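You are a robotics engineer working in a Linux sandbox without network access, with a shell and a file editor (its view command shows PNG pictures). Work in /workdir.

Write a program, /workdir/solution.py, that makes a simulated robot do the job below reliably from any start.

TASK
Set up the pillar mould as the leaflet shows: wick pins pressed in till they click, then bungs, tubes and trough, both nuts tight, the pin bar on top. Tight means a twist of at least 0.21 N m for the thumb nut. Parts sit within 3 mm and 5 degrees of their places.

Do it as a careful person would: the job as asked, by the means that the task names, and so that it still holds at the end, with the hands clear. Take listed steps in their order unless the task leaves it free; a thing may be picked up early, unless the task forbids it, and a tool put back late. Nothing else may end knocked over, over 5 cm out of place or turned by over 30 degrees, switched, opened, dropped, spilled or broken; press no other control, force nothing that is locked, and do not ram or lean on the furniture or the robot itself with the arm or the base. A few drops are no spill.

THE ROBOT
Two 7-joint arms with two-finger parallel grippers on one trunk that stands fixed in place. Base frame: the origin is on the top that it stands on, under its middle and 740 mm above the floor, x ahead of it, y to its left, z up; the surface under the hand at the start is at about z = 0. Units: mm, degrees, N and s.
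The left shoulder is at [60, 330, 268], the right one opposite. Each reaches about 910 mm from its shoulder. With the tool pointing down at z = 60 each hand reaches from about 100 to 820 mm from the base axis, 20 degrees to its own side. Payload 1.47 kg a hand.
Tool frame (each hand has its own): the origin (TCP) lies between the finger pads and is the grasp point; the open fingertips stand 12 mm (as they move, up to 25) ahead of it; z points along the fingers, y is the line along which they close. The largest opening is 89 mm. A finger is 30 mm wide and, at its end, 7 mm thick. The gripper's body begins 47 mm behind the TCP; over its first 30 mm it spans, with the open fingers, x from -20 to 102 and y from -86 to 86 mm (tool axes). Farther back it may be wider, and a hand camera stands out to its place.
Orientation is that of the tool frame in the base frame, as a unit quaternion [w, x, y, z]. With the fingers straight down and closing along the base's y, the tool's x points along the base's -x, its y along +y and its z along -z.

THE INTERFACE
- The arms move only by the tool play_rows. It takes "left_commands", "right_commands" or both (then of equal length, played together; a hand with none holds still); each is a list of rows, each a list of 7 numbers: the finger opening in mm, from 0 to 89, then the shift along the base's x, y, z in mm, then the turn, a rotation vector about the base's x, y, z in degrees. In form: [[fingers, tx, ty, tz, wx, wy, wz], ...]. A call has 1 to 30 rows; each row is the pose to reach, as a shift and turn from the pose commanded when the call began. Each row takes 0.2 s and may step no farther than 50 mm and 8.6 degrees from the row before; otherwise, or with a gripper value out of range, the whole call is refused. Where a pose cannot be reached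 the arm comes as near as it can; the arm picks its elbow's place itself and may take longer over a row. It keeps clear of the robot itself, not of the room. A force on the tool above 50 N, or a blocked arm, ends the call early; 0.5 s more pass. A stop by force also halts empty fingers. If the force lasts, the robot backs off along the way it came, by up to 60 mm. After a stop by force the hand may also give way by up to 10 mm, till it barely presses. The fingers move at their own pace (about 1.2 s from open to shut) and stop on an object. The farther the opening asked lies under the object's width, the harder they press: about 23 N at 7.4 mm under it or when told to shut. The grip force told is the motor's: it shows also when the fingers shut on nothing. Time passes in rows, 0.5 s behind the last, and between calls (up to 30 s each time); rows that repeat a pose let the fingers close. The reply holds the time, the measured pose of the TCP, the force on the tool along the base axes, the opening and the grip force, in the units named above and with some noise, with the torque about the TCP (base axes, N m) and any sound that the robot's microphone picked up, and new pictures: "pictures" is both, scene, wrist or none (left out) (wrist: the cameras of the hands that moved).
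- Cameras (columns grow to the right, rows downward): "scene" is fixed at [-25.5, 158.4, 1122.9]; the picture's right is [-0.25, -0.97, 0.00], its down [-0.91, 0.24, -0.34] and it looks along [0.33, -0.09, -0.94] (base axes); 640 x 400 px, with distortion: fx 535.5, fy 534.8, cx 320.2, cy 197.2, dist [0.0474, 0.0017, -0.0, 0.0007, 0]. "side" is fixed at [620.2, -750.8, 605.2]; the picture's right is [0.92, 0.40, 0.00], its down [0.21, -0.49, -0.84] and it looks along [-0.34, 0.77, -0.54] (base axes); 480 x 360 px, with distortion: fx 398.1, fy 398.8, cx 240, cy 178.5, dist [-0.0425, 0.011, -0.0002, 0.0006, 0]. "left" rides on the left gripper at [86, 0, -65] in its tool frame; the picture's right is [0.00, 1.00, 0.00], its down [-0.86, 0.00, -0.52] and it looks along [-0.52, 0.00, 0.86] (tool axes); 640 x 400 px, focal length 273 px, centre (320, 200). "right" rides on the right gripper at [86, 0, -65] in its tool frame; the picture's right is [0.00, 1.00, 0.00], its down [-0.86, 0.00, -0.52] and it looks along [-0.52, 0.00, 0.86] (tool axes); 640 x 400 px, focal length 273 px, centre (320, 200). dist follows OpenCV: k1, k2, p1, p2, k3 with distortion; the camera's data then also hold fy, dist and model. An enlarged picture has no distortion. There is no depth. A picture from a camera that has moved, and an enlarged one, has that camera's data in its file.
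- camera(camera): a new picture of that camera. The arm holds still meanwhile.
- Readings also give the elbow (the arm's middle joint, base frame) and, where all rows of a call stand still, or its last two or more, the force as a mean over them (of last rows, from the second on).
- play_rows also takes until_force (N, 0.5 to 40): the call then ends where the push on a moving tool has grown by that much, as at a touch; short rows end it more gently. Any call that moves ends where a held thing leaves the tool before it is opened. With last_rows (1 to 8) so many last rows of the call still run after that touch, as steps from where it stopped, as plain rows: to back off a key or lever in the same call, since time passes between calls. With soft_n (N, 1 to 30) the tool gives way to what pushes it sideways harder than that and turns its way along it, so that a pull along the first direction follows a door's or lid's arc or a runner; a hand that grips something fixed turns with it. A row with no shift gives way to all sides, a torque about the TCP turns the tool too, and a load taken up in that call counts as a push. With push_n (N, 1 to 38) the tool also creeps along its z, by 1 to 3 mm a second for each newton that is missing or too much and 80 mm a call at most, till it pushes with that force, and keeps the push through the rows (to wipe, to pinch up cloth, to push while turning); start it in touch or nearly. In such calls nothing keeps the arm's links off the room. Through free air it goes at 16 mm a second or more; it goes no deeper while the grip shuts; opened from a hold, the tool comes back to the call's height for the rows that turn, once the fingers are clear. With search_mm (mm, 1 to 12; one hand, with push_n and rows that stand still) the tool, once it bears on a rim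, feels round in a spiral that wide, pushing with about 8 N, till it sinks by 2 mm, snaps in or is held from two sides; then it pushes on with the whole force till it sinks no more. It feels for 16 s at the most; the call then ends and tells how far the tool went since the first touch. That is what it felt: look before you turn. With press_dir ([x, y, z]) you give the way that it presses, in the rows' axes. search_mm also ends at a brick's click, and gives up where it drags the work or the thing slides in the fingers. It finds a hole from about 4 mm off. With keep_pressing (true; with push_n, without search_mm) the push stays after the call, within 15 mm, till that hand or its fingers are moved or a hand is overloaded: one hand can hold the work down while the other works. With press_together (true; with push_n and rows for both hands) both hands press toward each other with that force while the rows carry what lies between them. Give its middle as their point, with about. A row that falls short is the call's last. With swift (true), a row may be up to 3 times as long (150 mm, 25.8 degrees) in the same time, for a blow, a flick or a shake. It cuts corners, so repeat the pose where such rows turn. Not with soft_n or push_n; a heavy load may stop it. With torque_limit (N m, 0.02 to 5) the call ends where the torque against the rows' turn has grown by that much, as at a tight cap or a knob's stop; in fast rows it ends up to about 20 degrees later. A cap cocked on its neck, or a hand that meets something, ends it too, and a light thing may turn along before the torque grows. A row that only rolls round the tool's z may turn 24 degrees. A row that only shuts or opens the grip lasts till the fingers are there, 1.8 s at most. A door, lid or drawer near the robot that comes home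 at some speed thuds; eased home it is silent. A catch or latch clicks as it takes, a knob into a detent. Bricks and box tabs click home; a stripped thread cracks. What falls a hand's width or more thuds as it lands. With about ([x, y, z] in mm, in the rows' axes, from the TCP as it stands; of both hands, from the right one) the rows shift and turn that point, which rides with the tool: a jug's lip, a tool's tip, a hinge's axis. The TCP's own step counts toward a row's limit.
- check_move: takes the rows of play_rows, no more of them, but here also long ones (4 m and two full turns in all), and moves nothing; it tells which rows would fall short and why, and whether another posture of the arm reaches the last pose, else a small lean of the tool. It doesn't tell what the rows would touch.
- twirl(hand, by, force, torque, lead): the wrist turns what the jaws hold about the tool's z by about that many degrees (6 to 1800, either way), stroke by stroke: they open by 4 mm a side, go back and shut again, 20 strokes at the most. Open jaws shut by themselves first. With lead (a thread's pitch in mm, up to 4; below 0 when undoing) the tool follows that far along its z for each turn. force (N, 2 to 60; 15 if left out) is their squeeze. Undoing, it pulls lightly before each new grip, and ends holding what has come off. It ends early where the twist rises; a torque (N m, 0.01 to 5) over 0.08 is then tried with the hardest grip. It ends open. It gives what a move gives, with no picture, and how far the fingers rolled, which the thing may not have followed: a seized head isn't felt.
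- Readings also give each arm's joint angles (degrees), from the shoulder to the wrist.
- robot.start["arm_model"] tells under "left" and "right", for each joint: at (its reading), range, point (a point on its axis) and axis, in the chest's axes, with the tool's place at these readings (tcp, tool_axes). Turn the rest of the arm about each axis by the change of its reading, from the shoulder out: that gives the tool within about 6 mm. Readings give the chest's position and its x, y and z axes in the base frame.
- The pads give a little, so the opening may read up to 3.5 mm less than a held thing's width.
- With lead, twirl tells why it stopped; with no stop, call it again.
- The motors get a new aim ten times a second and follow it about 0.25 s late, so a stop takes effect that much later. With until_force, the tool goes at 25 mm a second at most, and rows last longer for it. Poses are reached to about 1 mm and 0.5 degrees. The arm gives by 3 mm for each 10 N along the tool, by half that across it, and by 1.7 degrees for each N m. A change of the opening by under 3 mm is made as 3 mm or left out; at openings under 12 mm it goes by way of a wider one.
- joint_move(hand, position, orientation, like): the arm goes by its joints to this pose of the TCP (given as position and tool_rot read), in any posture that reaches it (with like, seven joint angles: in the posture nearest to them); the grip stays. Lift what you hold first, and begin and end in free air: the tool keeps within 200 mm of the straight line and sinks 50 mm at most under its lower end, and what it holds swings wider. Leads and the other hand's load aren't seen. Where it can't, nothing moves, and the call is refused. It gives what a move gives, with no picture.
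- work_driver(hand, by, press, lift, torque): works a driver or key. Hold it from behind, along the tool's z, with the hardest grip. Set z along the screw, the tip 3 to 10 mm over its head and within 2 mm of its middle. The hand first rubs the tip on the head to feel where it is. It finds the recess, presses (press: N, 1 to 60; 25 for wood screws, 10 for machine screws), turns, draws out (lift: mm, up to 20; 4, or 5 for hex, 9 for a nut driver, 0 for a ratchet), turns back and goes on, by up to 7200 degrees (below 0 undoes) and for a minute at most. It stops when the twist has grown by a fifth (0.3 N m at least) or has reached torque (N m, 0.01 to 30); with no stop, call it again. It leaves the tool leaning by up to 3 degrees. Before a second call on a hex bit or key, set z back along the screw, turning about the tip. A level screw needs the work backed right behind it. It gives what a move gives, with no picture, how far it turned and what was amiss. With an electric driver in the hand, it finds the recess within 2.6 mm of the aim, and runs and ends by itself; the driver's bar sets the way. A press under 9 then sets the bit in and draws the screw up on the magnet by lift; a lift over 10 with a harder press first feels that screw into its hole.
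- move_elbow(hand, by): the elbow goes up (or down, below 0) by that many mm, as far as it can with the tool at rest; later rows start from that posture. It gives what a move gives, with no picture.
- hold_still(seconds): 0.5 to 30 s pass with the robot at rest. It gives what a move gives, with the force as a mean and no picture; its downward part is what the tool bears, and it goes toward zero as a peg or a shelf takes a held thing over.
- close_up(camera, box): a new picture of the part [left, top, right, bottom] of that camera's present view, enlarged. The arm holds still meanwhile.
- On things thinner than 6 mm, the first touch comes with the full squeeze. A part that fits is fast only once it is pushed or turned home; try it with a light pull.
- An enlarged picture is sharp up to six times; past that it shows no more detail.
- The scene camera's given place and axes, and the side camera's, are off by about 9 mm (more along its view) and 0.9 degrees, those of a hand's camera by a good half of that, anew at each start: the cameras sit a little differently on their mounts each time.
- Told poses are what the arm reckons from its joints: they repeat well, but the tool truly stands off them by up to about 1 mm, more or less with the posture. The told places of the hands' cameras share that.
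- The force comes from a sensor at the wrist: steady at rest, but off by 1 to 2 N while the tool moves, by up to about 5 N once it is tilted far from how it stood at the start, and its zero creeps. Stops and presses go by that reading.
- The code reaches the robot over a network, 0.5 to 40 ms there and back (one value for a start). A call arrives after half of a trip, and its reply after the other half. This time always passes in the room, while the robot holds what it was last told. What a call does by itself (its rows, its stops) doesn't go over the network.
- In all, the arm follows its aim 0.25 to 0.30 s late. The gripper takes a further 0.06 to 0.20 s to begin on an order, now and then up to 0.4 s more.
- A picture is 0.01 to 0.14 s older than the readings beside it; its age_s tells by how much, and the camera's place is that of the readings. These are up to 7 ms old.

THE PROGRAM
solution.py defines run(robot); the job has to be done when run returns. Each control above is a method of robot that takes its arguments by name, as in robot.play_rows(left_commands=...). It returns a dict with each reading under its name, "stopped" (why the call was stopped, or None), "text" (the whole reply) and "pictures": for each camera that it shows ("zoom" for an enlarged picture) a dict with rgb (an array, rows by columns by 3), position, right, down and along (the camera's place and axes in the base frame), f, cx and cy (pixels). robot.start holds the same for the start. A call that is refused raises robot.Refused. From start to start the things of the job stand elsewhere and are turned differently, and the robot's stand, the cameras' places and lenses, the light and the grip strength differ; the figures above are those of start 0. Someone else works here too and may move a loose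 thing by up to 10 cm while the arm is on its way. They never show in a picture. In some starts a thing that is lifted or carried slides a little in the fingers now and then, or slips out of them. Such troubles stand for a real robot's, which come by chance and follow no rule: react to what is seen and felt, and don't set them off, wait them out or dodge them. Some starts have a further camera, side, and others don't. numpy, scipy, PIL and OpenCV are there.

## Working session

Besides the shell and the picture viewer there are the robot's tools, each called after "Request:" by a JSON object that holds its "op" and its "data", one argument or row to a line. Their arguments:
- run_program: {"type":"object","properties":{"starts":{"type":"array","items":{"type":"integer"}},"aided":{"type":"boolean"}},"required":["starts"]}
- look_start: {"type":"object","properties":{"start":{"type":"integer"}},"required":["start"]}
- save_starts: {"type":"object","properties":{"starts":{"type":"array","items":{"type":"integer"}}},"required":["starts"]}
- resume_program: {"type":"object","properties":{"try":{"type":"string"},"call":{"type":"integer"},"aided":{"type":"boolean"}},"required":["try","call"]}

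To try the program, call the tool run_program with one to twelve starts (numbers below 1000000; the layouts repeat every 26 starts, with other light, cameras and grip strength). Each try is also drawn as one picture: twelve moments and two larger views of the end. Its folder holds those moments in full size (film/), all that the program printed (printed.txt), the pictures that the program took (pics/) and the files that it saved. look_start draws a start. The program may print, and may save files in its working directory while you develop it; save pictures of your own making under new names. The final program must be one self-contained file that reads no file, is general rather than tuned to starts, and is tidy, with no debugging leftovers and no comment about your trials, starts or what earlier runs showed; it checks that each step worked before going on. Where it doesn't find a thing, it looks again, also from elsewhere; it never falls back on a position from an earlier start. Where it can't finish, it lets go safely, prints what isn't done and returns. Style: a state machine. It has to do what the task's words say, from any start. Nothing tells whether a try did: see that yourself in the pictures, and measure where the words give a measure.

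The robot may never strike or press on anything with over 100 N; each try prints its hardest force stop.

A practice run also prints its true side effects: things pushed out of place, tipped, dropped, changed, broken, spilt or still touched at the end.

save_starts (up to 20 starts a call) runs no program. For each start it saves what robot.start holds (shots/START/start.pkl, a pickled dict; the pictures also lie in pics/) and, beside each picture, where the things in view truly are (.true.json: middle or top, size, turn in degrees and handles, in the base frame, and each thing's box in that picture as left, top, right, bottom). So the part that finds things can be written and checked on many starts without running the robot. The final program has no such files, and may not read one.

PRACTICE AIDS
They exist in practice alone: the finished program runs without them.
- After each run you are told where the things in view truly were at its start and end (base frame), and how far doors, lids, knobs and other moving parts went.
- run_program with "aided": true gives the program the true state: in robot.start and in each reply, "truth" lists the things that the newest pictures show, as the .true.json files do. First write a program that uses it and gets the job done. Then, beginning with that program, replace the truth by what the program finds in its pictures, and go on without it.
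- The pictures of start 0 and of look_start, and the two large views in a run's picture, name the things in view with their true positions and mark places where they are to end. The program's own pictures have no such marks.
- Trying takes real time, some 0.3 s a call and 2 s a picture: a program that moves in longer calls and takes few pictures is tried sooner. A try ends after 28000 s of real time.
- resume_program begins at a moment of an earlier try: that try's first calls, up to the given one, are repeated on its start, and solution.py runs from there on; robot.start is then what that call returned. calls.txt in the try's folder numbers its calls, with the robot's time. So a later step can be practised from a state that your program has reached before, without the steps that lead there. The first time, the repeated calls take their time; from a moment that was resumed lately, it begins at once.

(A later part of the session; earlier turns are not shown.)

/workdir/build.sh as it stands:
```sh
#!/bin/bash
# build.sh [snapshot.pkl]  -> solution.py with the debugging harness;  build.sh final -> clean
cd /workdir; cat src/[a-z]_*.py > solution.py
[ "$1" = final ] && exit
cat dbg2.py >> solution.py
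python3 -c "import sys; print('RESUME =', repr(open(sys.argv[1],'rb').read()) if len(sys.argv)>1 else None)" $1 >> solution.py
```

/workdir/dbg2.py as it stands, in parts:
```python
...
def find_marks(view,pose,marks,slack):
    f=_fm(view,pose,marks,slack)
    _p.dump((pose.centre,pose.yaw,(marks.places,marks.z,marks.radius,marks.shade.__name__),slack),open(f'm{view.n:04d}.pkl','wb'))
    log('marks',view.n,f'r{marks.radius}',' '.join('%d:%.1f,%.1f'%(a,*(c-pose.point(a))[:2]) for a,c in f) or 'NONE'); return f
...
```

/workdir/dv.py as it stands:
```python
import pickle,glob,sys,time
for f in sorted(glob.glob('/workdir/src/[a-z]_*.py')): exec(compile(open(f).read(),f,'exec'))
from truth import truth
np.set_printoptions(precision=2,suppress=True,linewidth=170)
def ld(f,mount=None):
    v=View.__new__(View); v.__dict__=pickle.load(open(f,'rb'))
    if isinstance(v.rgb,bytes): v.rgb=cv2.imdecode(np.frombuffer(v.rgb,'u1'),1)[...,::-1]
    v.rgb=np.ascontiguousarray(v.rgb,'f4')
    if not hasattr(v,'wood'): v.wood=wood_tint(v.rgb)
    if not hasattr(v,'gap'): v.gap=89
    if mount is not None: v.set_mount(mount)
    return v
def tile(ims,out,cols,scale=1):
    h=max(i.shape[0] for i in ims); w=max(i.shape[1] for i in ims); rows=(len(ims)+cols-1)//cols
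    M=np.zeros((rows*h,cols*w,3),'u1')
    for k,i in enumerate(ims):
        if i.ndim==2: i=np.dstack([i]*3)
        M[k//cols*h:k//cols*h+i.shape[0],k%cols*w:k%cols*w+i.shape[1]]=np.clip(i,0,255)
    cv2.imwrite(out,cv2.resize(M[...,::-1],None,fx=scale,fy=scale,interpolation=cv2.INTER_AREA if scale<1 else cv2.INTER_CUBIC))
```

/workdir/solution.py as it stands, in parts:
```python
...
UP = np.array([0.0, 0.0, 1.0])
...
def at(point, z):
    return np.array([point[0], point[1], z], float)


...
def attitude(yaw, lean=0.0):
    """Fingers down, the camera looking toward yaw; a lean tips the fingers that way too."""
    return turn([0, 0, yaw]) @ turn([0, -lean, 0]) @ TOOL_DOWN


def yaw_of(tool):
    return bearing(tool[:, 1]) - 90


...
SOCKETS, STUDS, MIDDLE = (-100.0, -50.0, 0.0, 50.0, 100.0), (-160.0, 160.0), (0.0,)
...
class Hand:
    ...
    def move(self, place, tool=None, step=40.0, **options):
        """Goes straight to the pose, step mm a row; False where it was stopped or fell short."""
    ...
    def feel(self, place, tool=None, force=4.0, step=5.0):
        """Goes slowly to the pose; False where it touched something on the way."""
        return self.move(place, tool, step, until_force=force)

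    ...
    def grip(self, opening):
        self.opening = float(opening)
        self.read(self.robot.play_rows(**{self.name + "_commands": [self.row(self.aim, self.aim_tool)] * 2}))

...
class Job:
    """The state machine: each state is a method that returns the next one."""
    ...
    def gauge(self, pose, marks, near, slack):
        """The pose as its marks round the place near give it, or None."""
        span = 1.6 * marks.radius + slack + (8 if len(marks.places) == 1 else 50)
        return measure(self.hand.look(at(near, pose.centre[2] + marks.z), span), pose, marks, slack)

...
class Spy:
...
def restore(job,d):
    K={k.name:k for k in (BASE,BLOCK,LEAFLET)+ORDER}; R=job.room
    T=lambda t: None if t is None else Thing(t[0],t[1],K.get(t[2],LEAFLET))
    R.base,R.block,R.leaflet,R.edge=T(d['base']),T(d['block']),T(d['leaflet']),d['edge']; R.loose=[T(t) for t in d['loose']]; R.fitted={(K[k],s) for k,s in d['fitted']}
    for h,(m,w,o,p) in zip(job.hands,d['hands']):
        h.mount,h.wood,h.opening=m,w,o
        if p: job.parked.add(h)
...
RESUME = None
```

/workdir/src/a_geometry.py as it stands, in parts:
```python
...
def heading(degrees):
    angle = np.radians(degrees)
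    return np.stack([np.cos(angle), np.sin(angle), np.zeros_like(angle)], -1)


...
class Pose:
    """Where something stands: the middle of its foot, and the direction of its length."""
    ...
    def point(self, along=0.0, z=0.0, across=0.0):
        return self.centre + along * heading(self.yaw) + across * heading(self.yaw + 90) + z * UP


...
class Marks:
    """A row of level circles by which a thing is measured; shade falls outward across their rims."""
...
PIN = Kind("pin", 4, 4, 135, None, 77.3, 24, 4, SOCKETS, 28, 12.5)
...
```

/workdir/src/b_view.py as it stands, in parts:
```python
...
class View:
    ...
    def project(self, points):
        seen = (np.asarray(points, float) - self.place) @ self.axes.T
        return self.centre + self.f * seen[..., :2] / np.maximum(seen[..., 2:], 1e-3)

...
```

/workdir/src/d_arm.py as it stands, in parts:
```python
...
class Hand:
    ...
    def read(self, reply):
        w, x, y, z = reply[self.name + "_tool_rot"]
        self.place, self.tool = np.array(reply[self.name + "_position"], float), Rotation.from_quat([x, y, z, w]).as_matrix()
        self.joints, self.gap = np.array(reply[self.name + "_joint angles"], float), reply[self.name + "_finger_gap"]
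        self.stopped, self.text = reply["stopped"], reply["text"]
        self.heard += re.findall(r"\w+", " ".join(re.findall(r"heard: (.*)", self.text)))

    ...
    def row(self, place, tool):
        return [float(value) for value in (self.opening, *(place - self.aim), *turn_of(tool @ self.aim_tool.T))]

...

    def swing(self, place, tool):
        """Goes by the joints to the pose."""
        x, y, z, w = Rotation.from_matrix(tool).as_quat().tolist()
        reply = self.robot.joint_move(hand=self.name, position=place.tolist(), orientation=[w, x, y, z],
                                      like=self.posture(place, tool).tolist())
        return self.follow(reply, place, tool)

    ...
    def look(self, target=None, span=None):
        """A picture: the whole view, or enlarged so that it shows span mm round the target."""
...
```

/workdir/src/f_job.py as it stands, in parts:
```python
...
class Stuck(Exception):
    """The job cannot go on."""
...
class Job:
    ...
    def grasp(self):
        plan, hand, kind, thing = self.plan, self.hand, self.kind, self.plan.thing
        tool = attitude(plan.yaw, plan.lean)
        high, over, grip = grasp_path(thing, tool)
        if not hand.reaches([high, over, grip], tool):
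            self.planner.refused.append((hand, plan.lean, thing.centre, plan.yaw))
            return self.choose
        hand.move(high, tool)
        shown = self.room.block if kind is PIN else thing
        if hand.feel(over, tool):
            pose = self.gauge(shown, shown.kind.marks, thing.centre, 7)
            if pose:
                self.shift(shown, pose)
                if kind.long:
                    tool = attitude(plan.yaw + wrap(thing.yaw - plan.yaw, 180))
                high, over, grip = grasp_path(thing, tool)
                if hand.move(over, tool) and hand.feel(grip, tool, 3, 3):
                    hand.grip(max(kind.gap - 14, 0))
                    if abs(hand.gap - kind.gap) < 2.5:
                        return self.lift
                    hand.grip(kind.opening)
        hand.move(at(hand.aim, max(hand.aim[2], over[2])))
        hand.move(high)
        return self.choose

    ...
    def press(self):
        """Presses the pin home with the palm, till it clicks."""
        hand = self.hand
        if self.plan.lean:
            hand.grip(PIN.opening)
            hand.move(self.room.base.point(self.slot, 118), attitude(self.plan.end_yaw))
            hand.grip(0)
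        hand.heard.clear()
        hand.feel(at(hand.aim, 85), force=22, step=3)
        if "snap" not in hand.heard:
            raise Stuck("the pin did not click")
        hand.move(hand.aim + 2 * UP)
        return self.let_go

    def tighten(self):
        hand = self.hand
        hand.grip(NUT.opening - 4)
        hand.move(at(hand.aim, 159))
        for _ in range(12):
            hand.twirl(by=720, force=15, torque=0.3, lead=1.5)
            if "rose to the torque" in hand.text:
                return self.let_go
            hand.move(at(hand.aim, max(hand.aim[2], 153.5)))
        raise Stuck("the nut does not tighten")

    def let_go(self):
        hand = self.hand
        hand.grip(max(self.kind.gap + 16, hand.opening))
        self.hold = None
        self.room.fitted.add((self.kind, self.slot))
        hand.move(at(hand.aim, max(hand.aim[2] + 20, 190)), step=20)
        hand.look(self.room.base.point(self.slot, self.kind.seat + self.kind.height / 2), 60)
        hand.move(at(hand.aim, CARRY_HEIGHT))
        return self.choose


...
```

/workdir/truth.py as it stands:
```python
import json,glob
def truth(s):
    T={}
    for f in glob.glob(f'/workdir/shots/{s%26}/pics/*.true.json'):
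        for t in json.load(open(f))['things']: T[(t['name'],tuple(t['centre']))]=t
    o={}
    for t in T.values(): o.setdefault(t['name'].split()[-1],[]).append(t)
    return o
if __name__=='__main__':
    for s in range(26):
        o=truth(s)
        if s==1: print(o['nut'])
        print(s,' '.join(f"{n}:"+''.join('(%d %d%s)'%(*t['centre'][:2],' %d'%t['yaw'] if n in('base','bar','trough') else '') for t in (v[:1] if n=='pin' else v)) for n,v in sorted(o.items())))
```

```bash
cd /workdir && cat > show.sh <<'E'
#!/bin/bash
# show.sh from to [width]; env D=run dir
D=${D:-$(ls -d runs/* | tail -1)}
sed 's/T\[[^]]*\]//; s/J\[[^]]*\]//; s/play_r //; s/stopped in row//; s/([a-z]* hand)//; s/until=/u/; s/, / /g' $D/spy.txt | awk -v a=${1:-0} -v b=${2:-99999} '$1!="#"{n=$1} n>=a && n<=b' | grep -v -E '^[0-9]+ (close_|camera|check_) [lr]$' | cut -c1-${3:-150}
E
./show.sh 0 92
```

```text
1 joint_ r t3.5 [426.9 -231.2 380.1] F[-0.3 -0.3 0.4]  g88.8 
2 r t4.3 [426.9 -231.2 380.2] F[-0.3 -0.2 0.3]  g88.8 
4 joint_ r t6.8 [395.6 -508.0 379.7] F[-0.2 -0.1 0.6]  g88.8 
5 r t7.6 [395.7 -508.0 379.7] F[-0.1 0.0 0.5]  g88.8 
7 joint_ r t9.2 [190.0 -686.7 379.6] F[-0.4 0.3 0.1]  g88.8 
8 r t10.8 [190.3 -687.5 380.4] F[-0.3 0.3 0.4]  g88.8 
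10 l t11.6 [376.2 217.3 326.0] F[-0.2 0.3 0.4]  g88.8 
11 joint_ l t15.0 [370.2 216.9 294.8] F[0.3 -0.2 0.3]  g88.8 
12 joint_ l t16.1 [427.1 231.4 379.8] F[0.1 -0.2 0.3]  g88.8 
13 l t16.9 [426.7 231.3 379.6] F[-0.1 -0.1 0.1]  g88.8 
15 joint_ l t19.4 [396.4 507.9 379.7] F[0.2 0.4 -0.1]  g88.8 
16 l t20.9 [394.9 508.1 380.0] F[0.4 0.3 -0.2]  g88.8 
18 joint_ l t22.0 [350.5 574.5 379.8] F[-0.1 0.2 0.3]  g88.8 
19 l t22.8 [350.7 574.1 379.6] F[0.2 0.3 0.2]  g88.8 
21 joint_ l t25.2 [341.7 75.1 379.9] F[0.1 -0.7 0.5]  g88.8 
22 l t26.0 [342.4 76.2 379.9] F[0.2 -0.3 0.3]  g88.8 
24 joint_ l t27.6 [152.2 -17.3 380.2] F[-0.1 -0.2 0.1]  g88.8 
25 l t28.4 [145.5 11.6 379.3] F[-0.1 -0.3 0.3]  g88.8 
   # search base 3 (336.0 84.0 0 85.0)
27 l t30.9 [153.8 -17.8 379.4] F[0.1 -0.5 0.3]  g88.8 
28 joint_ l t33.2 [340.4 133.1 280.9] F[0.1 -0.1 0.1]  g88.8 
29 l t34.8 [340.5 134.1 279.6] F[0.2 0.1 0.0]  g88.8 
30 l t35.5 [340.5 134.1 279.6] F[0.0 -0.3 -0.1]  g88.8 
32 l t39.0 [340.7 133.7 175.0] F[0.2 -0.1 0.2]  g88.8 
34 l t42.4 [340.4 133.7 174.7] F[0.5 -0.8 0.1]  g88.8 
36 l t45.8 [340.6 133.7 174.9] F[0.2 0.4 0.5]  g88.8 
38 l t47.6 [340.2 133.8 174.9] F[-0.3 -0.1 0.1]  g88.8 
39 l u4.0 t50.0 [340.1 134.1 131.6] F[0.3 0.1 -0.1]  g88.8 
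41 l t51.4 [339.4 134.5 275.0] F[0.1 0.6 -0.2]  g88.8 
   # marks 31 r5.3 -100:-2.3,1.6 -50:-3.0,0.2 0:-3.8,-1.2 50:-4.5,-2.7 100:-5.3,-4.0
   # marks 33 r5.3 -50:2.9,8.9 0:2.1,6.7 50:1.4,4.7 100:0.7,2.8
   # marks 35 r5.3 0:0.6,-2.5 50:-0.1,-4.8 100:-0.8,-6.8
   # marks 37 r5.3 -50:8.0,-2.4 0:7.0,-4.1 50:6.2,-6.1 100:5.2,-8.1
   # marks 40 r5.3 0:3.3,-4.0 50:2.6,-6.5 100:1.7,-9.1
   # marks 31 r5.3 -100:-0.1,0.0 -50:-0.0,0.1 0:-0.1,0.0 50:-0.0,-0.0 100:-0.0,0.1
   # marks 33 r5.3 -50:0.0,-0.2 0:0.0,-0.1 50:-0.0,-0.1 100:0.1,-0.1
   # marks 35 r5.3 -100:-0.2,0.1 -50:-0.2,0.0 0:-0.1,0.1 50:-0.0,-0.0 100:0.1,0.0
   # marks 37 r5.3 -100:0.6,0.1 -50:0.5,0.1 0:0.3,0.2 50:0.2,0.1 100:0.1,0.1
   # marks 40 r5.3 -100:-0.3,0.2 -50:-0.3,0.1 0:-0.3,-0.0 50:-0.2,-0.1 100:-0.3,-0.1
   # mount [  6.4  -5.4 -10.   -0.2  -0.1   0.4] (339.7 82.8 0 86.1) 668.0
42 joint_ l t53.7 [350.3 575.6 380.4] F[0.3 -0.1 -0.2]  g88.8 
43 l t54.5 [350.8 574.1 380.4] F[0.1 0.1 -0.4]  g88.8 
44 joint_ r t57.4 [342.6 -74.9 379.7] F[-0.1 -0.6 0.4]  g88.8 
45 r t58.2 [342.4 -75.4 379.7] F[0.0 -0.6 0.2]  g88.8 
47 joint_ r t59.8 [153.2 17.5 380.0] F[0.1 -0.5 0.0]  g88.8 
48 r t60.6 [145.6 -11.0 379.2] F[0.1 -0.5 0.2]  g88.8 
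50 r t61.4 [153.6 18.1 380.0] F[-0.1 -0.7 -0.1]  g88.8 
51 joint_ r t63.5 [335.5 33.3 280.5] F[0.1 0.0 0.1]  g88.8 
52 r t65.1 [336.6 32.8 280.3] F[0.1 0.0 0.2]  g88.8 
53 r t65.9 [336.8 32.8 280.2] F[-0.2 0.0 0.0]  g88.8 
55 r t69.3 [337.1 32.8 174.5] F[-0.3 0.3 0.3]  g88.8 
57 r t72.7 [336.2 33.2 174.8] F[-0.6 -0.7 0.1]  g88.8 
59 r t76.2 [336.0 32.5 174.9] F[-0.1 -0.1 0.3]  g88.8 
61 r t78.0 [336.4 32.4 174.7] F[-0.4 0.2 0.5]  g88.8 
62 r u4.0 t80.4 [336.4 33.1 131.9] F[-0.1 -0.1 0.2]  g88.8 
64 r t82.0 [336.6 32.8 275.8] F[-0.1 -0.1 0.2]  g88.8 
   # marks 54 r5.3 0:4.7,-0.1 50:4.7,1.1
   # marks 56 r5.3 -100:-2.0,-6.2 -50:-1.9,-4.3 0:-1.8,-2.7 50:-1.8,-1.2 100:-1.7,-0.1
   # marks 58 r5.3 -100:1.1,-4.9 -50:1.1,-3.1 0:1.3,-1.3 50:1.5,0.4
   # marks 60 r5.3 -100:-0.4,1.1 -50:-0.2,2.8 0:0.0,4.7 50:0.3,6.7 100:0.6,9.1
   # marks 63 r5.3 -100:2.0,-1.4 -50:2.1,0.8 0:2.2,3.0
   # marks 54 r5.3 -50:-0.1,-0.0 0:-0.1,-0.0 50:0.0,0.0
   # marks 56 r5.3 -100:0.0,-0.1 -50:-0.0,-0.0 0:-0.0,0.0 50:-0.1,0.1 100:-0.1,0.0
   # marks 58 r5.3 -100:0.1,0.1 -50:0.0,0.1 0:0.0,0.1 50:0.1,0.1
   # marks 60 r5.3 -100:-0.0,-0.1 -50:-0.0,-0.0 0:0.0,0.0 50:0.1,0.0 100:0.2,0.0
   # marks 63 r5.3 -100:-0.1,-0.2 -50:-0.0,-0.0 0:-0.0,0.0
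   # mount [-3.8 -2.2  7.8  0.2  0.1  0.7] (338.7 82.0 0 86.8) 668.0
   # search leaflet 3 (532.5 75.5 0 90.0) (100.5 -593.5 0 0.0) (550.5 -590.5 0 0.0)
   # search trough 3 (192.0 8.0 0 80.0)
   # search bar 3 (465.0 125.0 0 90.0)
   # search block 3 (231.0 317.0 0 92.5)
   # search tube 3 (438.0 -95.5 0 0.0) (532.5 -175.0 0 0.0) (411.0 -233.5 0 0.0) (196.5 -266.5 0 0.0) (315.0 -406.0 0 0.0)
   # search bung 3 (438.5 457.0 0 0.0) (266.0 535.0 0 0.0) (338.0 427.0 0 0.0) (173.0 269.5 0 0.0) (339.5 365.5 0 0.0)
   # search nut 3 (328.0 -193.5 0 0.0) (50.5 -243.0 0 0.0) (215.5 78.0 0 0.0) (206.5 31.5 0 0.0) (205.0 -13.5 0 0.0) (667.0 616.5 0 0.0) (199.0 -60.0 
   # > survey -> choose
   # PLAN pin -100.0 left (234.5 237.1 6 92.5) lean 0.0 yaw 122 117 room 14.0 spot None real 87
   # > choose -> approach
65 joint_ r t99.2 [189.5 -686.9 380.2] F[0.0 0.0 0.2]  g88.8 
66 r t100.0 [190.3 -687.3 379.7] F[0.1 0.0 0.2]  g88.8 
67 joint_ l t102.1 [313.2 193.8 274.7] F[0.1 0.0 -0.3]  g88.8 
68 l t103.2 [234.7 237.5 274.5] F[-0.1 0.6 -0.2]  g88.8 
69 l t105.2 [234.9 237.4 274.6] F[0.1 0.2 0.0]  g24.0 
   # search block 70 (232.0 318.0 0 95.0)
   # > approach -> grasp
72 l t106.2 [239.4 238.6 274.9] F[0.0 -0.1 -0.7]  g24.0 
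73 l u4.0 t110.8 [239.1 238.5 179.9] F[-0.1 0.1 -0.2]  g24.0 
   # marks 74 r2.7 -80:0.1,7.5 -40:0.9,8.1
75 l t111.6 [239.7 246.3 179.3] F[-0.1 0.0 0.0]  g24.0 
76 l u3 t117.0 [239.5 246.5 108.1] F[0.3 -0.2 0.1]  g24.0 
77 l t118.5 [239.4 246.5 108.0] F[-0.4 -0.1 0.1]  g4.1 
   # > grasp -> lift
78 l t120.7 [239.0 245.6 180.0] F[-0.4 0.2 -0.5]  g4.1 
79 l t121.9 [239.3 245.7 274.7] F[0.3 -0.1 -0.3]  g4.1 
   # hold [  0.2  -0.  102. ] 332.39
   # > lift -> carry
80 l t123.1 [321.8 207.3 274.9] F[-0.1 0.2 -0.1]  g4.1 
81 joint_ l t124.6 [332.9 -18.3 274.6] F[-0.5 -0.2 -0.5]  g4.1 
82 l t125.4 [333.3 -17.5 275.6] F[0.0 0.1 -0.5]  g4.1 
   # slid None
83 l u4.0 t129.9 [333.1 -17.4 179.9] F[-0.1 0.2 -0.2]  g4.1 
   # marks 84 r5.3 -100:-0.2,0.9 -50:0.5,1.0
   # > carry -> feed
85 l t130.8 [333.2 -16.8 179.8] F[-0.2 0.0 -0.1]  g4.1 
86 l u4.0 t133.4 [332.7 -16.7 130.3] F[-0.3 0.3 -0.3]  g4.1 
87 l t134.1 [332.7 -16.8 130.6] F[-0.1 0.1 -0.3]  g4.1 
88 l u3 t136.7 [332.8 -16.9 115.3] F[0.0 0.0 0.3]  g4.1  [' 10 : TOUCH']
   # > feed -> press
89 l u22 t139.7 [335.6 -21.2 100.6] F[-0.2 0.1 1.3]  g3.6  [' 11 : TOUCH']
90 l t141.4 [335.5 -20.3 274.4] F[0.0 -0.1 -0.3]  g3.6 
91 joint_ l t144.7 [351.8 574.0 379.7] F[-0.1 0.0 -0.2]  g3.6 
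92 l t145.5 [351.8 574.1 379.8] F[0.0 0.0 -0.3]  g3.6 
   # END real 136
```

```bash
cd /workdir && cat > vv.py <<'E'
# vv.py run n n n ... -> m.png : views with the marks expected (green) and found (magenta)
from dv import *
import os
D=sorted(glob.glob('runs/'+sys.argv[1]+'*'))[0]; ims=[]
args=sys.argv[2:]; sc=1; cols=2
for a in list(args):
    if a.startswith('s='): sc=float(a[2:]); args.remove(a)
    if a.startswith('c='): cols=int(a[2:]); args.remove(a)
for a in args:
    d=D
    if ':' in a: d=sorted(glob.glob('runs/'+a.split(':')[0]+'*'))[0]; a=a.split(':')[1]
    n=int(a); v=ld(f'{d}/v{n:04d}.pkl'); im=np.ascontiguousarray(255*(v.rgb/255)**0.8,'u1')
    if os.path.exists(f'{d}/m{n:04d}.pkl'):
        c,y,(pl,z,r,sh),sl=pickle.load(open(f'{d}/m{n:04d}.pkl','rb')); P=Pose(c,y); M=Marks(pl,z,r,globals()[sh])
        for al in pl:
            for p in v.project(P.point(al,z)+r*heading(np.arange(0,360,45.))): cv2.circle(im,tuple(int(x) for x in np.clip(p,-99,999)),1,(0,255,0),-1)
        for al,cc in find_marks(v,P,M,sl):
            for p in v.project(cc+r*heading(np.arange(22,360,45.))): cv2.circle(im,tuple(int(x) for x in p),1,(255,0,255),-1)
    cv2.putText(im,a,(5,20),0,0.7,(255,255,0),2); ims.append(im)
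tile(ims,'m.png',cols,sc)
E
python3 vv.py 025 74 84
```

```text
(no output)
```

View /workdir/m.png

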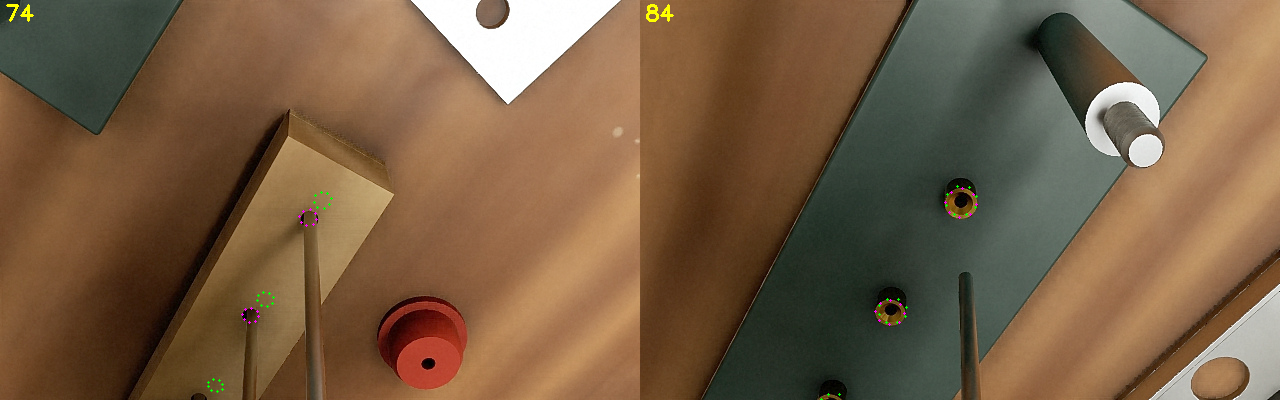

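```bash
cd /workdir && cat > t8.py <<'E'
from dv import *
v=ld('runs/025_start0/v0084.pkl')
def ground(v,px,z):
    r=np.r_[(np.array(px)-v.centre)/v.f,1]@v.axes; return v.place+r*(z-v.place[2])/r[2]
print(v.tcp,v.f,v.centre)
for z in (78,72,84): print(z,v.tool.T@(ground(v,(325.5,276),z)-v.tcp))
print(v.project(v.tcp+[0,0,-102]),v.project(v.tcp+[0,0,-60]))
E
python3 t8.py; grep -E "^(88|89|90) " runs/025_start0/spy.txt; ls runs/025_start0/film; grep -n -B3 -A3 snap runs/012_start0/spy.txt | cut -c1-170 | head -30
```

```text
[333.1 -17.4 179.9] 727.4 [306.7 320. ]
78 [  0.54  -0.05 101.9 ]
72 [ -2.57   0.13 107.9 ]
84 [ 3.65 -0.23 95.91]
[324.67 278.25] [328.66 364.74]
88 play_r l until=3 t136.7 [332.8, -16.9, 115.3] F[0.0, 0.0, 0.3] T[-0.01, 0.01, 0.0] g4.1 J[49, 4, 3, 132, 0, 44, -11] ['stopped in row 10 (left hand): TOUCH']
89 play_r l until=22 t139.7 [335.6, -21.2, 100.6] F[-0.2, 0.1, 1.3] T[0.02, 0.01, 0.0] g3.6 J[49, 6, 3, 132, 0, 41, -11] ['stopped in row 11 (left hand): TOUCH']
90 play_r l t141.4 [335.5, -20.3, 274.4] F[0.0, -0.1, -0.3] T[0.0, 0.0, -0.02] g3.6 J[47, -6, 4, 116, 1, 70, -12]
00_0s.png
01_15s.png
02_26s.png
03_39s.png
04_51s.png
05_64s.png
06_69s.png
07_82s.png
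08_105s.png
09_117s.png
10_133s.png
11_146s.png
6-6 play_r l  t17.0 [346.8, 182.3, 129.0] F[0.0, 0.1, 0.0] T[-0.02, 0.0, -0.01] g3.6/20.5 J[51, -22, -24, 155, -12, 46, -57]
7-7 close_ l 
8-8 play_r l {'until_force': 3} t18.7 [347.2, 182.3, 122.1] F[-0.3, 0.2, 0.2] T[0.0, 0.0, 0.0] g3.6/20.6 J[51, -21, -25, 155, -12, 45, -57] ['stopped in row 5 (left hand)
9:9 play_r l {'until_force': 22} t21.7 [346.3, 182.0, 100.3] F[-1.6, 0.8, 1.6] T[-0.08, 0.0, 0.0] g3.6/21.1 J[51, -18, -25, 157, -12, 39, -58] ['heard: snap', 'stopped in
10-10 play_r l  t23.1 [346.6, 182.9, 100.3] F[-0.1, 0.0, 0.6] T[0.0, -0.01, 0.0] g22.1/0.1 J[51, -18, -25, 157, -12, 40, -58]
11-11 play_r l  t24.4 [346.6, 182.7, 190.2] F[0.0, 0.1, 0.0] T[-0.01, 0.0, 0.0] g22.1/0.1 J[50, -29, -21, 149, -12, 59, -57]
12-12 play_r l  t27.4 [231.7, 365.9, 174.5] F[-0.1, 0.2, 0.0] T[-0.03, -0.01, 0.0] g24.7/0.0 J[26, -77, -31, 169, -30, 87, -67]
--
16-16 play_r l  t37.6 [343.4, 132.1, 129.5] F[-0.1, -0.1, -0.3] T[0.02, -0.02, 0.01] g3.6/20.5 J[52, -16, -17, 150, -7, 45, -53]
17-17 close_ l 
18-18 play_r l {'until_force': 3} t40.2 [343.2, 132.4, 114.9] F[0.1, 0.0, 0.5] T[0.01, 0.04, 0.0] g3.6/20.6 J[52, -14, -17, 151, -7, 42, -54] ['stopped in row 10 (left ha
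19:19 play_r l {'until_force': 22} t42.7 [342.9, 132.6, 100.3] F[-2.1, 1.6, 2.2] T[-0.09, 0.01, 0.0] g3.6/20.4 J[52, -12, -18, 152, -6, 39, -55] ['heard: snap', 'stopped 
20-20 play_r l  t44.0 [344.1, 132.3, 100.4] F[0.0, 0.2, 0.4] T[-0.02, 0.0, 0.0] g22.1/0.3 J[52, -12, -18, 152, -6, 39, -55]
21-21 play_r l  t45.2 [343.4, 133.0, 190.2] F[0.0, 0.1, -0.2] T[-0.02, -0.01, -0.01] g22.1/0.0 J[51, -23, -15, 145, -7, 57, -54]
22-22 play_r l  t48.2 [233.7, 325.9, 174.6] F[-0.3, 0.0, 0.1] T[-0.01, -0.04, 0.0] g24.7/0.1 J[30, -74, -25, 170, -24, 83, -61]
--
26-26 play_r l  t58.5 [340.0, 81.9, 129.2] F[0.3, 0.0, -0.6] T[0.0, 0.02, 0.0] g3.6/20.7 J[52, -10, -10, 145, -3, 44, -50]
27-27 close_ l 
28-28 play_r l {'until_force': 3} t60.3 [339.9, 82.3, 121.2] F[0.1, 0.3, 0.0] T[-0.01, 0.02, 0.0] g3.6/20.4 J[52, -9, -10, 146, -2, 43, -50] ['stopped in row 6 (left hand
29:29 play_r l {'until_force': 22} t63.4 [339.7, 83.0, 100.4] F[-2.5, 2.4, 3.2] T[0.02, 0.09, 0.0] g3.6/20.7 J[52, -6, -10, 147, -2, 39, -51] ['heard: snap', 'stopped in 
30-30 play_r l  t65.2 [339.5, 83.1, 100.4] F[0.1, 0.1, 0.0] T[-0.02, 0.02, -0.01] g22.1/0.0 J[52, -6, -10, 147, -2, 39, -51]
31-31 play_r l  t66.4 [339.5, 83.0, 190.0] F[-0.1, 0.3, -0.1] T[-0.05, -0.02, -0.01] g22.1/0.1 J[51, -16, -9, 140, -3, 56, -50]
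32-32 play_r l  t69.5 [235.4, 284.9, 174.4] F[0.2, 0.0, 0.0] T[-0.01, 0.02, 0.0] g24.7/0.1 J[35, -69, -18, 171, -18, 78, -55]
--
36-36 play_r l  t79.6 [336.0, 31.9, 128.8] F[0.1, 0.0, -0.1] T[-0.02, 0.01, -0.01] g3.6/20.4 J[51, -4, -4, 139, 0, 45, -46]
37-37 close_ l 
38-38 play_r l {'until_force': 3} t82.1 [336.1, 32.6, 114.8] F[-0.2, 0.0, 0.5] T[-0.03, -0.01, 0.0] g3.6/20.1 J[51, -2, -4, 140, 0, 42, -47] ['stopped in row 9 (left hand
39:39 play_r l {'until_force': 22} t84.6 [336.0, 31.2, 100.3] F[-1.9, -1.4, 0.6] T[-0.07, -0.04, -0.01] g3.6/20.7 J[51, 0, -4, 140, 0, 40, -47] ['heard: snap', 'stopped i
40-40 play_r l  t86.0 [336.8, 33.1, 100.2] F[0.2, 0.0, 0.1] T[-0.01, 0.02, -0.01] g22.1/0.1 J[51, 0, -4, 140, 0, 40, -47] ['heard: pop']
41:41 play_r l  t87.2 [336.0, 33.2, 190.4] F[0.1, 0.2, -0.1] T[-0.03, 0.01, -0.01] g22.1/0.0 J[50, -10, -3, 134, -1, 56, -47] ['heard: snap']
```

```bash
cd /workdir && cat > mkexp.sh <<'E'
#!/bin/bash
# mkexp.sh snapshot.pkl < body : an experiment on top of the program; body defines exp(job)
./build.sh $1; cat >> solution.py; cat >> solution.py <<'F'
def run(robot):
    job=Job(Spy(robot)); restore(job,_p.loads(RESUME)); exp(job)
F
E
chmod +x mkexp.sh; ./mkexp.sh runs/025_start0/s0088.pkl <<'E'
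TOPS=Marks(SOCKETS,147.5,1.8,bright)
def exp(job):
    h=job.left; b=job.room.base; p=b.point(-100); yaw=yaw_of(h.tool)
    def see():
        h.move(at(p,190)); job.hand=h; job.gauge(b,replace(TOPS,places=(-100,)),p,9)
    h.grip(24); see()
    h.move(at(p,190),attitude(yaw+110)); h.move(at(p,150)); h.grip(0); h.grip(24); see()
    h.move(at(p,150),attitude(yaw+110)); h.move(at(p,150),attitude(yaw+20)); h.grip(0); h.grip(24); see()
    h.move(at(p,110)); h.feel(at(p,85),force=22,step=2); h.move(h.aim+2*UP); see()
E
```

```text
(no output)
```

Request:
{"op": "resume_program", "data": {
  "try": "runs/025_start0",
  "call": 89
}}

```text
start 0: the program ran to its end; ended at 165 s after 20 calls; force stops 0; side effects: none; picture: runs/026_start0/film.png
truly, at the start (base frame, mm): mould base middle [340.0, 82.0, 63.0], turned -94.0 degrees; bung middle [264.0, 533.0, 10.0], turned 72.0 degrees; mould tube middle [315.0, -405.0, 45.0], turned -96.0 degrees; bung middle [337.0, 425.0, 10.0], turned 102.0 degrees; mould tube middle [531.0, -176.0, 45.0], turned -14.0 degrees; bung middle [438.0, 458.0, 10.0], turned -154.0 degrees; mould tube middle [197.0, -265.0, 45.0], turned -142.0 degrees; bung middle [170.0, 273.0, 10.0], turned -113.0 degrees; mould tube middle [410.0, -234.0, 45.0], turned -179.0 degrees; bung middle [340.0, 361.0, 10.0], turned 47.0 degrees; mould tube middle [439.0, -97.0, 45.0], turned -166.0 degrees; pouring trough middle [195.0, 10.0, 8.0], turned -100.0 degrees; pin bar middle [466.0, 124.0, 8.0], turned 91.0 degrees; wick pin middle [227.0, 405.0, 74.0], turned 93.0 degrees; wick pin middle [230.0, 364.0, 74.0], turned 93.0 degrees; wick pin middle [235.0, 323.0, 74.0], turned 93.0 degrees
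truly, at the end (base frame, mm): mould base middle [340.0, 82.0, 63.0], turned -94.0 degrees; bung middle [264.0, 533.0, 10.0], turned 72.0 degrees; mould tube middle [315.0, -405.0, 45.0], turned -96.0 degrees; bung middle [337.0, 425.0, 10.0], turned 102.0 degrees; mould tube middle [531.0, -176.0, 45.0], turned -14.0 degrees; bung middle [438.0, 458.0, 10.0], turned -154.0 degrees; mould tube middle [197.0, -265.0, 45.0], turned -142.0 degrees; bung middle [170.0, 273.0, 10.0], turned -113.0 degrees; mould tube middle [410.0, -234.0, 45.0], turned -179.0 degrees; bung middle [340.0, 361.0, 10.0], turned 47.0 degrees; mould tube middle [439.0, -97.0, 45.0], turned -166.0 degrees; pouring trough middle [195.0, 10.0, 8.0], turned -100.0 degrees; pin bar middle [466.0, 124.0, 8.0], turned 91.0 degrees; wick pin middle [227.0, 405.0, 74.0], turned 94.0 degrees; wick pin middle [230.0, 364.0, 74.0], turned 94.0 degrees; wick pin middle [235.0, 323.0, 74.0], turned 94.0 degrees
```

```bash
cd /workdir && ./show.sh; python3 vv.py 026 $(ls runs/026_start0/v*.pkl | sed 's/.*v0*//; s/.pkl//') c=4 s=0.5
```

```text
1 l t141.1 [335.7 -21.4 100.7] F[0.2 0.0 2.4]  g24.0 
2 l t142.2 [333.5 -16.1 189.0] F[-0.1 -0.2 -0.2]  g24.0 
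   # marks 3 r1.8 NONE
4 l t145.9 [333.3 -17.0 189.4] F[0.0 0.0 -0.2]  g24.0 
5 l t146.7 [333.3 -16.6 150.4] F[-0.6 0.1 -0.6]  g24.0 
6 l t148.2 [333.3 -16.7 149.2] F[-0.3 -0.2 0.0]  g3.6 
7 l t149.8 [333.2 -16.7 149.2] F[0.0 -0.3 -0.1]  g24.0 
8 l t150.6 [333.1 -17.1 189.3] F[0.1 0.2 -0.1]  g24.0 
   # marks 9 r1.8 NONE
10 l t151.6 [333.2 -16.8 149.8] F[0.2 -0.1 -0.3]  g24.0 
11 l t154.7 [333.5 -16.6 149.5] F[-0.1 0.0 -0.1]  g24.0 
12 l t156.3 [333.4 -16.7 149.4] F[-0.1 -0.4 -0.1]  g4.1 
13 l t157.7 [333.4 -16.7 149.4] F[0.0 0.0 -0.2]  g24.0 
14 l t158.7 [332.7 -17.1 190.5] F[0.0 0.3 -0.2]  g24.0 
   # marks 15 r1.8 NONE
16 l t159.9 [333.7 -16.8 110.2] F[-0.2 0.1 0.1]  g24.0 
17 l u22 t162.7 [336.1 -21.3 100.2] F[0.2 0.1 1.9]  g24.0  [' 11 : TOUCH']
18 l t163.5 [336.1 -21.0 100.9] F[-0.1 -0.1 -0.3]  g24.0  ['heard: snap']
19 l t164.6 [333.0 -16.8 189.9] F[0.0 0.5 -0.2]  g24.0 
   # marks 20 r1.8 NONE
```

View /workdir/m.png

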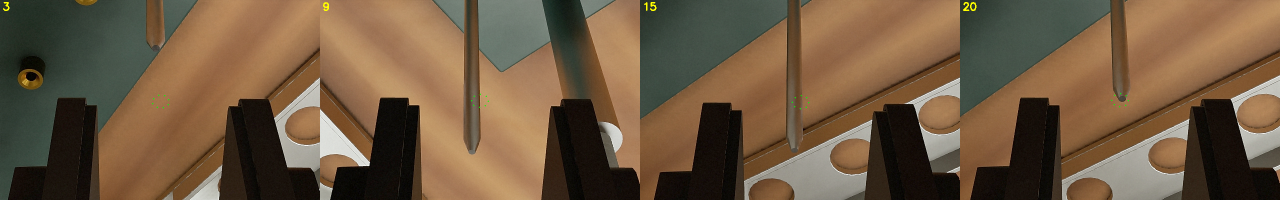

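```bash
cd /workdir && ./mkexp.sh runs/025_start0/s0088.pkl <<'E'
def exp(job):
    h=job.left; b=job.room.base; p=b.point(-100); yaw=yaw_of(h.tool); h.opening=0
    def push(n,rows=6):
        h.read(job.robot.play_rows(left_commands=[[h.opening,0,0,0,0,0,0]]*rows,push_n=n)); h.aim=h.place
    for n in (6,9,12,15,18,22,26): push(n)
    h.read(job.robot.play_rows(left_commands=[[h.opening,0,0,0,0,0,0]]*3))
    h.grip(24); h.move(at(p,190)); h.look(at(p,147),20)
E
```

```text
(no output)
```

Request:
{"op": "resume_program", "data": {
  "try": "runs/025_start0",
  "call": 88
}}

```text
start 0: the program ran to its end; ended at 153 s after 11 calls; force stops 0; side effects: none; picture: runs/027_start0/film.png
truly, at the start (base frame, mm): mould base middle [340.0, 82.0, 63.0], turned -94.0 degrees; bung middle [264.0, 533.0, 10.0], turned 72.0 degrees; mould tube middle [315.0, -405.0, 45.0], turned -96.0 degrees; bung middle [337.0, 425.0, 10.0], turned 102.0 degrees; mould tube middle [531.0, -176.0, 45.0], turned -14.0 degrees; bung middle [438.0, 458.0, 10.0], turned -154.0 degrees; mould tube middle [197.0, -265.0, 45.0], turned -142.0 degrees; bung middle [170.0, 273.0, 10.0], turned -113.0 degrees; mould tube middle [410.0, -234.0, 45.0], turned -179.0 degrees; bung middle [340.0, 361.0, 10.0], turned 47.0 degrees; mould tube middle [439.0, -97.0, 45.0], turned -166.0 degrees; pouring trough middle [195.0, 10.0, 8.0], turned -100.0 degrees; pin bar middle [466.0, 124.0, 8.0], turned 91.0 degrees; wick pin middle [227.0, 405.0, 74.0], turned 93.0 degrees; wick pin middle [230.0, 364.0, 74.0], turned 93.0 degrees; wick pin middle [235.0, 323.0, 74.0], turned 93.0 degrees
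truly, at the end (base frame, mm): mould base middle [340.0, 82.0, 63.0], turned -94.0 degrees; bung middle [264.0, 533.0, 10.0], turned 72.0 degrees; mould tube middle [315.0, -405.0, 45.0], turned -96.0 degrees; bung middle [337.0, 425.0, 10.0], turned 102.0 degrees; mould tube middle [531.0, -176.0, 45.0], turned -14.0 degrees; bung middle [438.0, 458.0, 10.0], turned -154.0 degrees; mould tube middle [197.0, -265.0, 45.0], turned -142.0 degrees; bung middle [170.0, 273.0, 10.0], turned -113.0 degrees; mould tube middle [410.0, -234.0, 45.0], turned -179.0 degrees; bung middle [340.0, 361.0, 10.0], turned 47.0 degrees; mould tube middle [439.0, -97.0, 45.0], turned -166.0 degrees; pouring trough middle [195.0, 10.0, 8.0], turned -100.0 degrees; pin bar middle [466.0, 124.0, 8.0], turned 91.0 degrees; wick pin middle [227.0, 405.0, 74.0], turned 94.0 degrees; wick pin middle [230.0, 364.0, 74.0], turned 94.0 degrees; wick pin middle [235.0, 323.0, 74.0], turned 94.0 degrees
```

```bash
cd /workdir && cut -c1-250 runs/027_start0/spy.txt | sed 's/J\[[^]]*\]//'
```

```text
1 play_r l push_=6 t138.5 [334.2, -18.3, 115.0] F[-0.8, 0.2, 6.4] T[0.0, 0.06, -0.01] g4.1 
2 play_r l push_=9 t140.3 [334.3, -19.1, 114.8] F[-0.2, -0.5, 7.3] T[-0.1, 0.02, -0.01] g4.1 
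3 play_r l push_=12 t142.1 [335.0, -19.6, 114.5] F[-1.2, -0.7, 12.2] T[-0.07, 0.13, 0.0] g4.1 
4 play_r l push_=15 t143.8 [335.3, -20.2, 113.5] F[-0.8, -1.3, 13.5] T[-0.1, 0.06, 0.01] g4.1 
5 play_r l push_=18 t145.6 [335.4, -21.0, 105.4] F[-0.7, -1.4, 14.1] T[-0.08, 0.11, 0.01] g3.6 
6 play_r l push_=22 t147.4 [335.5, -21.2, 99.7] F[-3.2, 1.2, 21.9] T[0.02, 0.26, 0.02] g3.6 
7 play_r l push_=26 t149.1 [335.5, -21.6, 99.2] F[-3.8, 2.3, 25.2] T[0.11, 0.2, 0.02] g3.6 
8 play_r l t150.3 [335.6, -21.6, 98.9] F[-3.6, 2.4, 25.3] T[0.08, 0.2, 0.03] g3.6 
9 play_r l t152.1 [335.4, -21.0, 99.5] F[0.0, 0.2, 0.9] T[-0.01, 0.0, 0.01] g24.0 
10 play_r l t153.4 [331.2, -12.2, 174.9] F[-0.2, -0.1, -0.2] T[0.0, -0.03, 0.0] g24.0 
11 close_ l
```

```bash
cd /workdir && ./mkexp.sh runs/025_start0/s0088.pkl <<'E'
def exp(job):
    h=job.left; b=job.room.base; p=b.point(-100); yaw=yaw_of(h.tool); h.opening=0
    def push(n,rows=4):
        e=(p-h.place)[:2]
        h.read(job.robot.play_rows(left_commands=[[h.opening,float(e[0]),float(e[1]),0,0,0,0]]*rows,push_n=n)); h.aim=h.place
    for n in (4,6,8,10,12,14,16,16,18,20,22,25): push(n)
    h.grip(24); h.move(at(p,190)); h.look(at(p,147),20)
E
```

```text
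(no output)
```

Request:
{"op": "resume_program", "data": {
  "try": "runs/025_start0",
  "call": 88
}}

```text
start 0: the program ran to its end; ended at 156 s after 15 calls; force stops 0; side effects: none; picture: runs/028_start0/film.png
truly, at the start (base frame, mm): mould base middle [340.0, 82.0, 63.0], turned -94.0 degrees; bung middle [264.0, 533.0, 10.0], turned 72.0 degrees; mould tube middle [315.0, -405.0, 45.0], turned -96.0 degrees; bung middle [337.0, 425.0, 10.0], turned 102.0 degrees; mould tube middle [531.0, -176.0, 45.0], turned -14.0 degrees; bung middle [438.0, 458.0, 10.0], turned -154.0 degrees; mould tube middle [197.0, -265.0, 45.0], turned -142.0 degrees; bung middle [170.0, 273.0, 10.0], turned -113.0 degrees; mould tube middle [410.0, -234.0, 45.0], turned -179.0 degrees; bung middle [340.0, 361.0, 10.0], turned 47.0 degrees; mould tube middle [439.0, -97.0, 45.0], turned -166.0 degrees; pouring trough middle [195.0, 10.0, 8.0], turned -100.0 degrees; pin bar middle [466.0, 124.0, 8.0], turned 91.0 degrees; wick pin middle [227.0, 405.0, 74.0], turned 93.0 degrees; wick pin middle [230.0, 364.0, 74.0], turned 93.0 degrees; wick pin middle [235.0, 323.0, 74.0], turned 93.0 degrees
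truly, at the end (base frame, mm): mould base middle [340.0, 82.0, 63.0], turned -94.0 degrees; bung middle [264.0, 533.0, 10.0], turned 72.0 degrees; mould tube middle [315.0, -405.0, 45.0], turned -96.0 degrees; bung middle [337.0, 425.0, 10.0], turned 102.0 degrees; mould tube middle [531.0, -176.0, 45.0], turned -14.0 degrees; bung middle [438.0, 458.0, 10.0], turned -154.0 degrees; mould tube middle [197.0, -265.0, 45.0], turned -142.0 degrees; bung middle [170.0, 273.0, 10.0], turned -113.0 degrees; mould tube middle [410.0, -234.0, 45.0], turned -179.0 degrees; bung middle [340.0, 361.0, 10.0], turned 47.0 degrees; mould tube middle [439.0, -97.0, 45.0], turned -166.0 degrees; pouring trough middle [195.0, 10.0, 8.0], turned -100.0 degrees; pin bar middle [466.0, 124.0, 8.0], turned 91.0 degrees; wick pin middle [230.0, 364.0, 74.0], turned 94.0 degrees; wick pin middle [235.0, 323.0, 74.0], turned 94.0 degrees; wick pin middle [333.0, -17.0, 80.0], turned 82.0 degrees
```

```bash
cd /workdir && cut -c1-250 runs/028_start0/spy.txt | sed 's/J\[[^]]*\]//'
```

```text
1 play_r l push_=4 t138.1 [333.9, -17.1, 115.1] F[-1.1, -0.3, 3.5] T[-0.04, 0.06, -0.01] g4.1 
2 play_r l push_=6 t139.5 [333.8, -17.4, 115.0] F[-0.8, -0.1, 6.8] T[0.04, 0.08, -0.01] g4.1 
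3 play_r l push_=8 t140.8 [333.8, -17.8, 114.9] F[-0.8, 0.0, 8.0] T[-0.01, 0.07, 0.0] g4.1 
4 play_r l push_=10 t142.2 [333.4, -17.3, 114.9] F[-0.9, -0.2, 9.9] T[-0.03, 0.05, 0.0] g4.1 
5 play_r l push_=12 t143.6 [334.0, -17.4, 114.8] F[-1.1, -0.9, 11.1] T[-0.12, 0.05, 0.0] g4.1 
6 play_r l push_=14 t145.0 [331.9, -15.6, 111.0] F[-2.4, 2.4, 11.3] T[0.02, 0.05, -0.01] g4.1  ['heard: snap']
7 play_r l push_=16 t146.3 [332.9, -17.2, 105.2] F[-2.3, 0.7, 10.3] T[-0.02, 0.07, 0.0] g4.1 
8 play_r l push_=16 t147.7 [333.2, -17.7, 101.1] F[-2.8, -1.0, 11.0] T[-0.02, 0.08, -0.01] g4.1 
9 play_r l push_=18 t149.1 [333.3, -18.0, 100.1] F[-5.5, 0.7, 18.6] T[0.05, 0.18, 0.01] g4.1 
10 play_r l push_=20 t150.4 [333.3, -18.0, 100.1] F[-6.1, 1.4, 20.5] T[0.07, 0.2, 0.01] g4.1 
11 play_r l push_=22 t151.8 [333.2, -17.8, 100.1] F[-5.4, -0.4, 20.9] T[0.07, 0.18, 0.01] g4.1 
12 play_r l push_=25 t153.2 [333.2, -17.8, 100.1] F[-6.9, -0.2, 24.8] T[0.09, 0.22, 0.0] g4.1 
13 play_r l t155.0 [333.0, -17.9, 100.3] F[-0.1, 0.2, 0.4] T[-0.03, 0.0, 0.0] g24.0 
14 play_r l t156.1 [333.1, -10.0, 175.4] F[0.3, 0.1, -0.1] T[-0.03, 0.04, -0.01] g24.0 
15 close_ l
```

```bash
cd /workdir && python3 - <<'E'
d=open('src/d_arm.py').read()
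d=d.replace('''    def swing(self''','''    def push(self, over, force):
        """Presses down for a moment, steering back over this place, off which the load bends the arm."""
        shift = at(over - self.place, 0)
        self.read(self.robot.play_rows(**{self.name + "_commands": [self.row(self.aim + shift, self.aim_tool)] * 4}, push_n=force))
        self.aim = at(self.aim + shift, self.place[2])

    def swing(self''')
open('src/d_arm.py','w').write(d)
f=open('src/f_job.py').read()
i=f.index("        hand.heard.clear()"); j=f.index("    def tighten")
f=f[:i]+'''        hand.heard.clear()
        middle = hand.aim.copy()
        for force, rock in PRESSES:
            hand.push(middle + rock * hand.tool[:, 0], force)
            if "snap" in hand.heard:
                break
        else:
            raise Stuck("the pin did not click")
        hand.grip(PIN.opening)
        hand.move(at(middle, 140))
        return self.let_go

'''+f[j:]
f=f.replace("FEEDS =","PRESSES = ((6, 0), (10, 0), (13, 0), (15, -2), (15, 2), (16, -4), (16, 4), (20, 0), (22, -3), (22, 3), (25, 0))\nFEEDS =")
f=f.replace("self.gauge(shown, shown.kind.marks, thing.centre, 7)","self.gauge(shown, shown.kind.marks, thing.centre, 11 if shown.kind.long else 8)")
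f=f.replace('''        hand.grip(max(self.kind.gap + 16, hand.opening))
''','''        if hand.opening < self.kind.gap + 8:
            hand.grip(self.kind.gap + 16)
''')
open('src/f_job.py','w').write(f)
E
./build.sh
```

```text
(no output)
```

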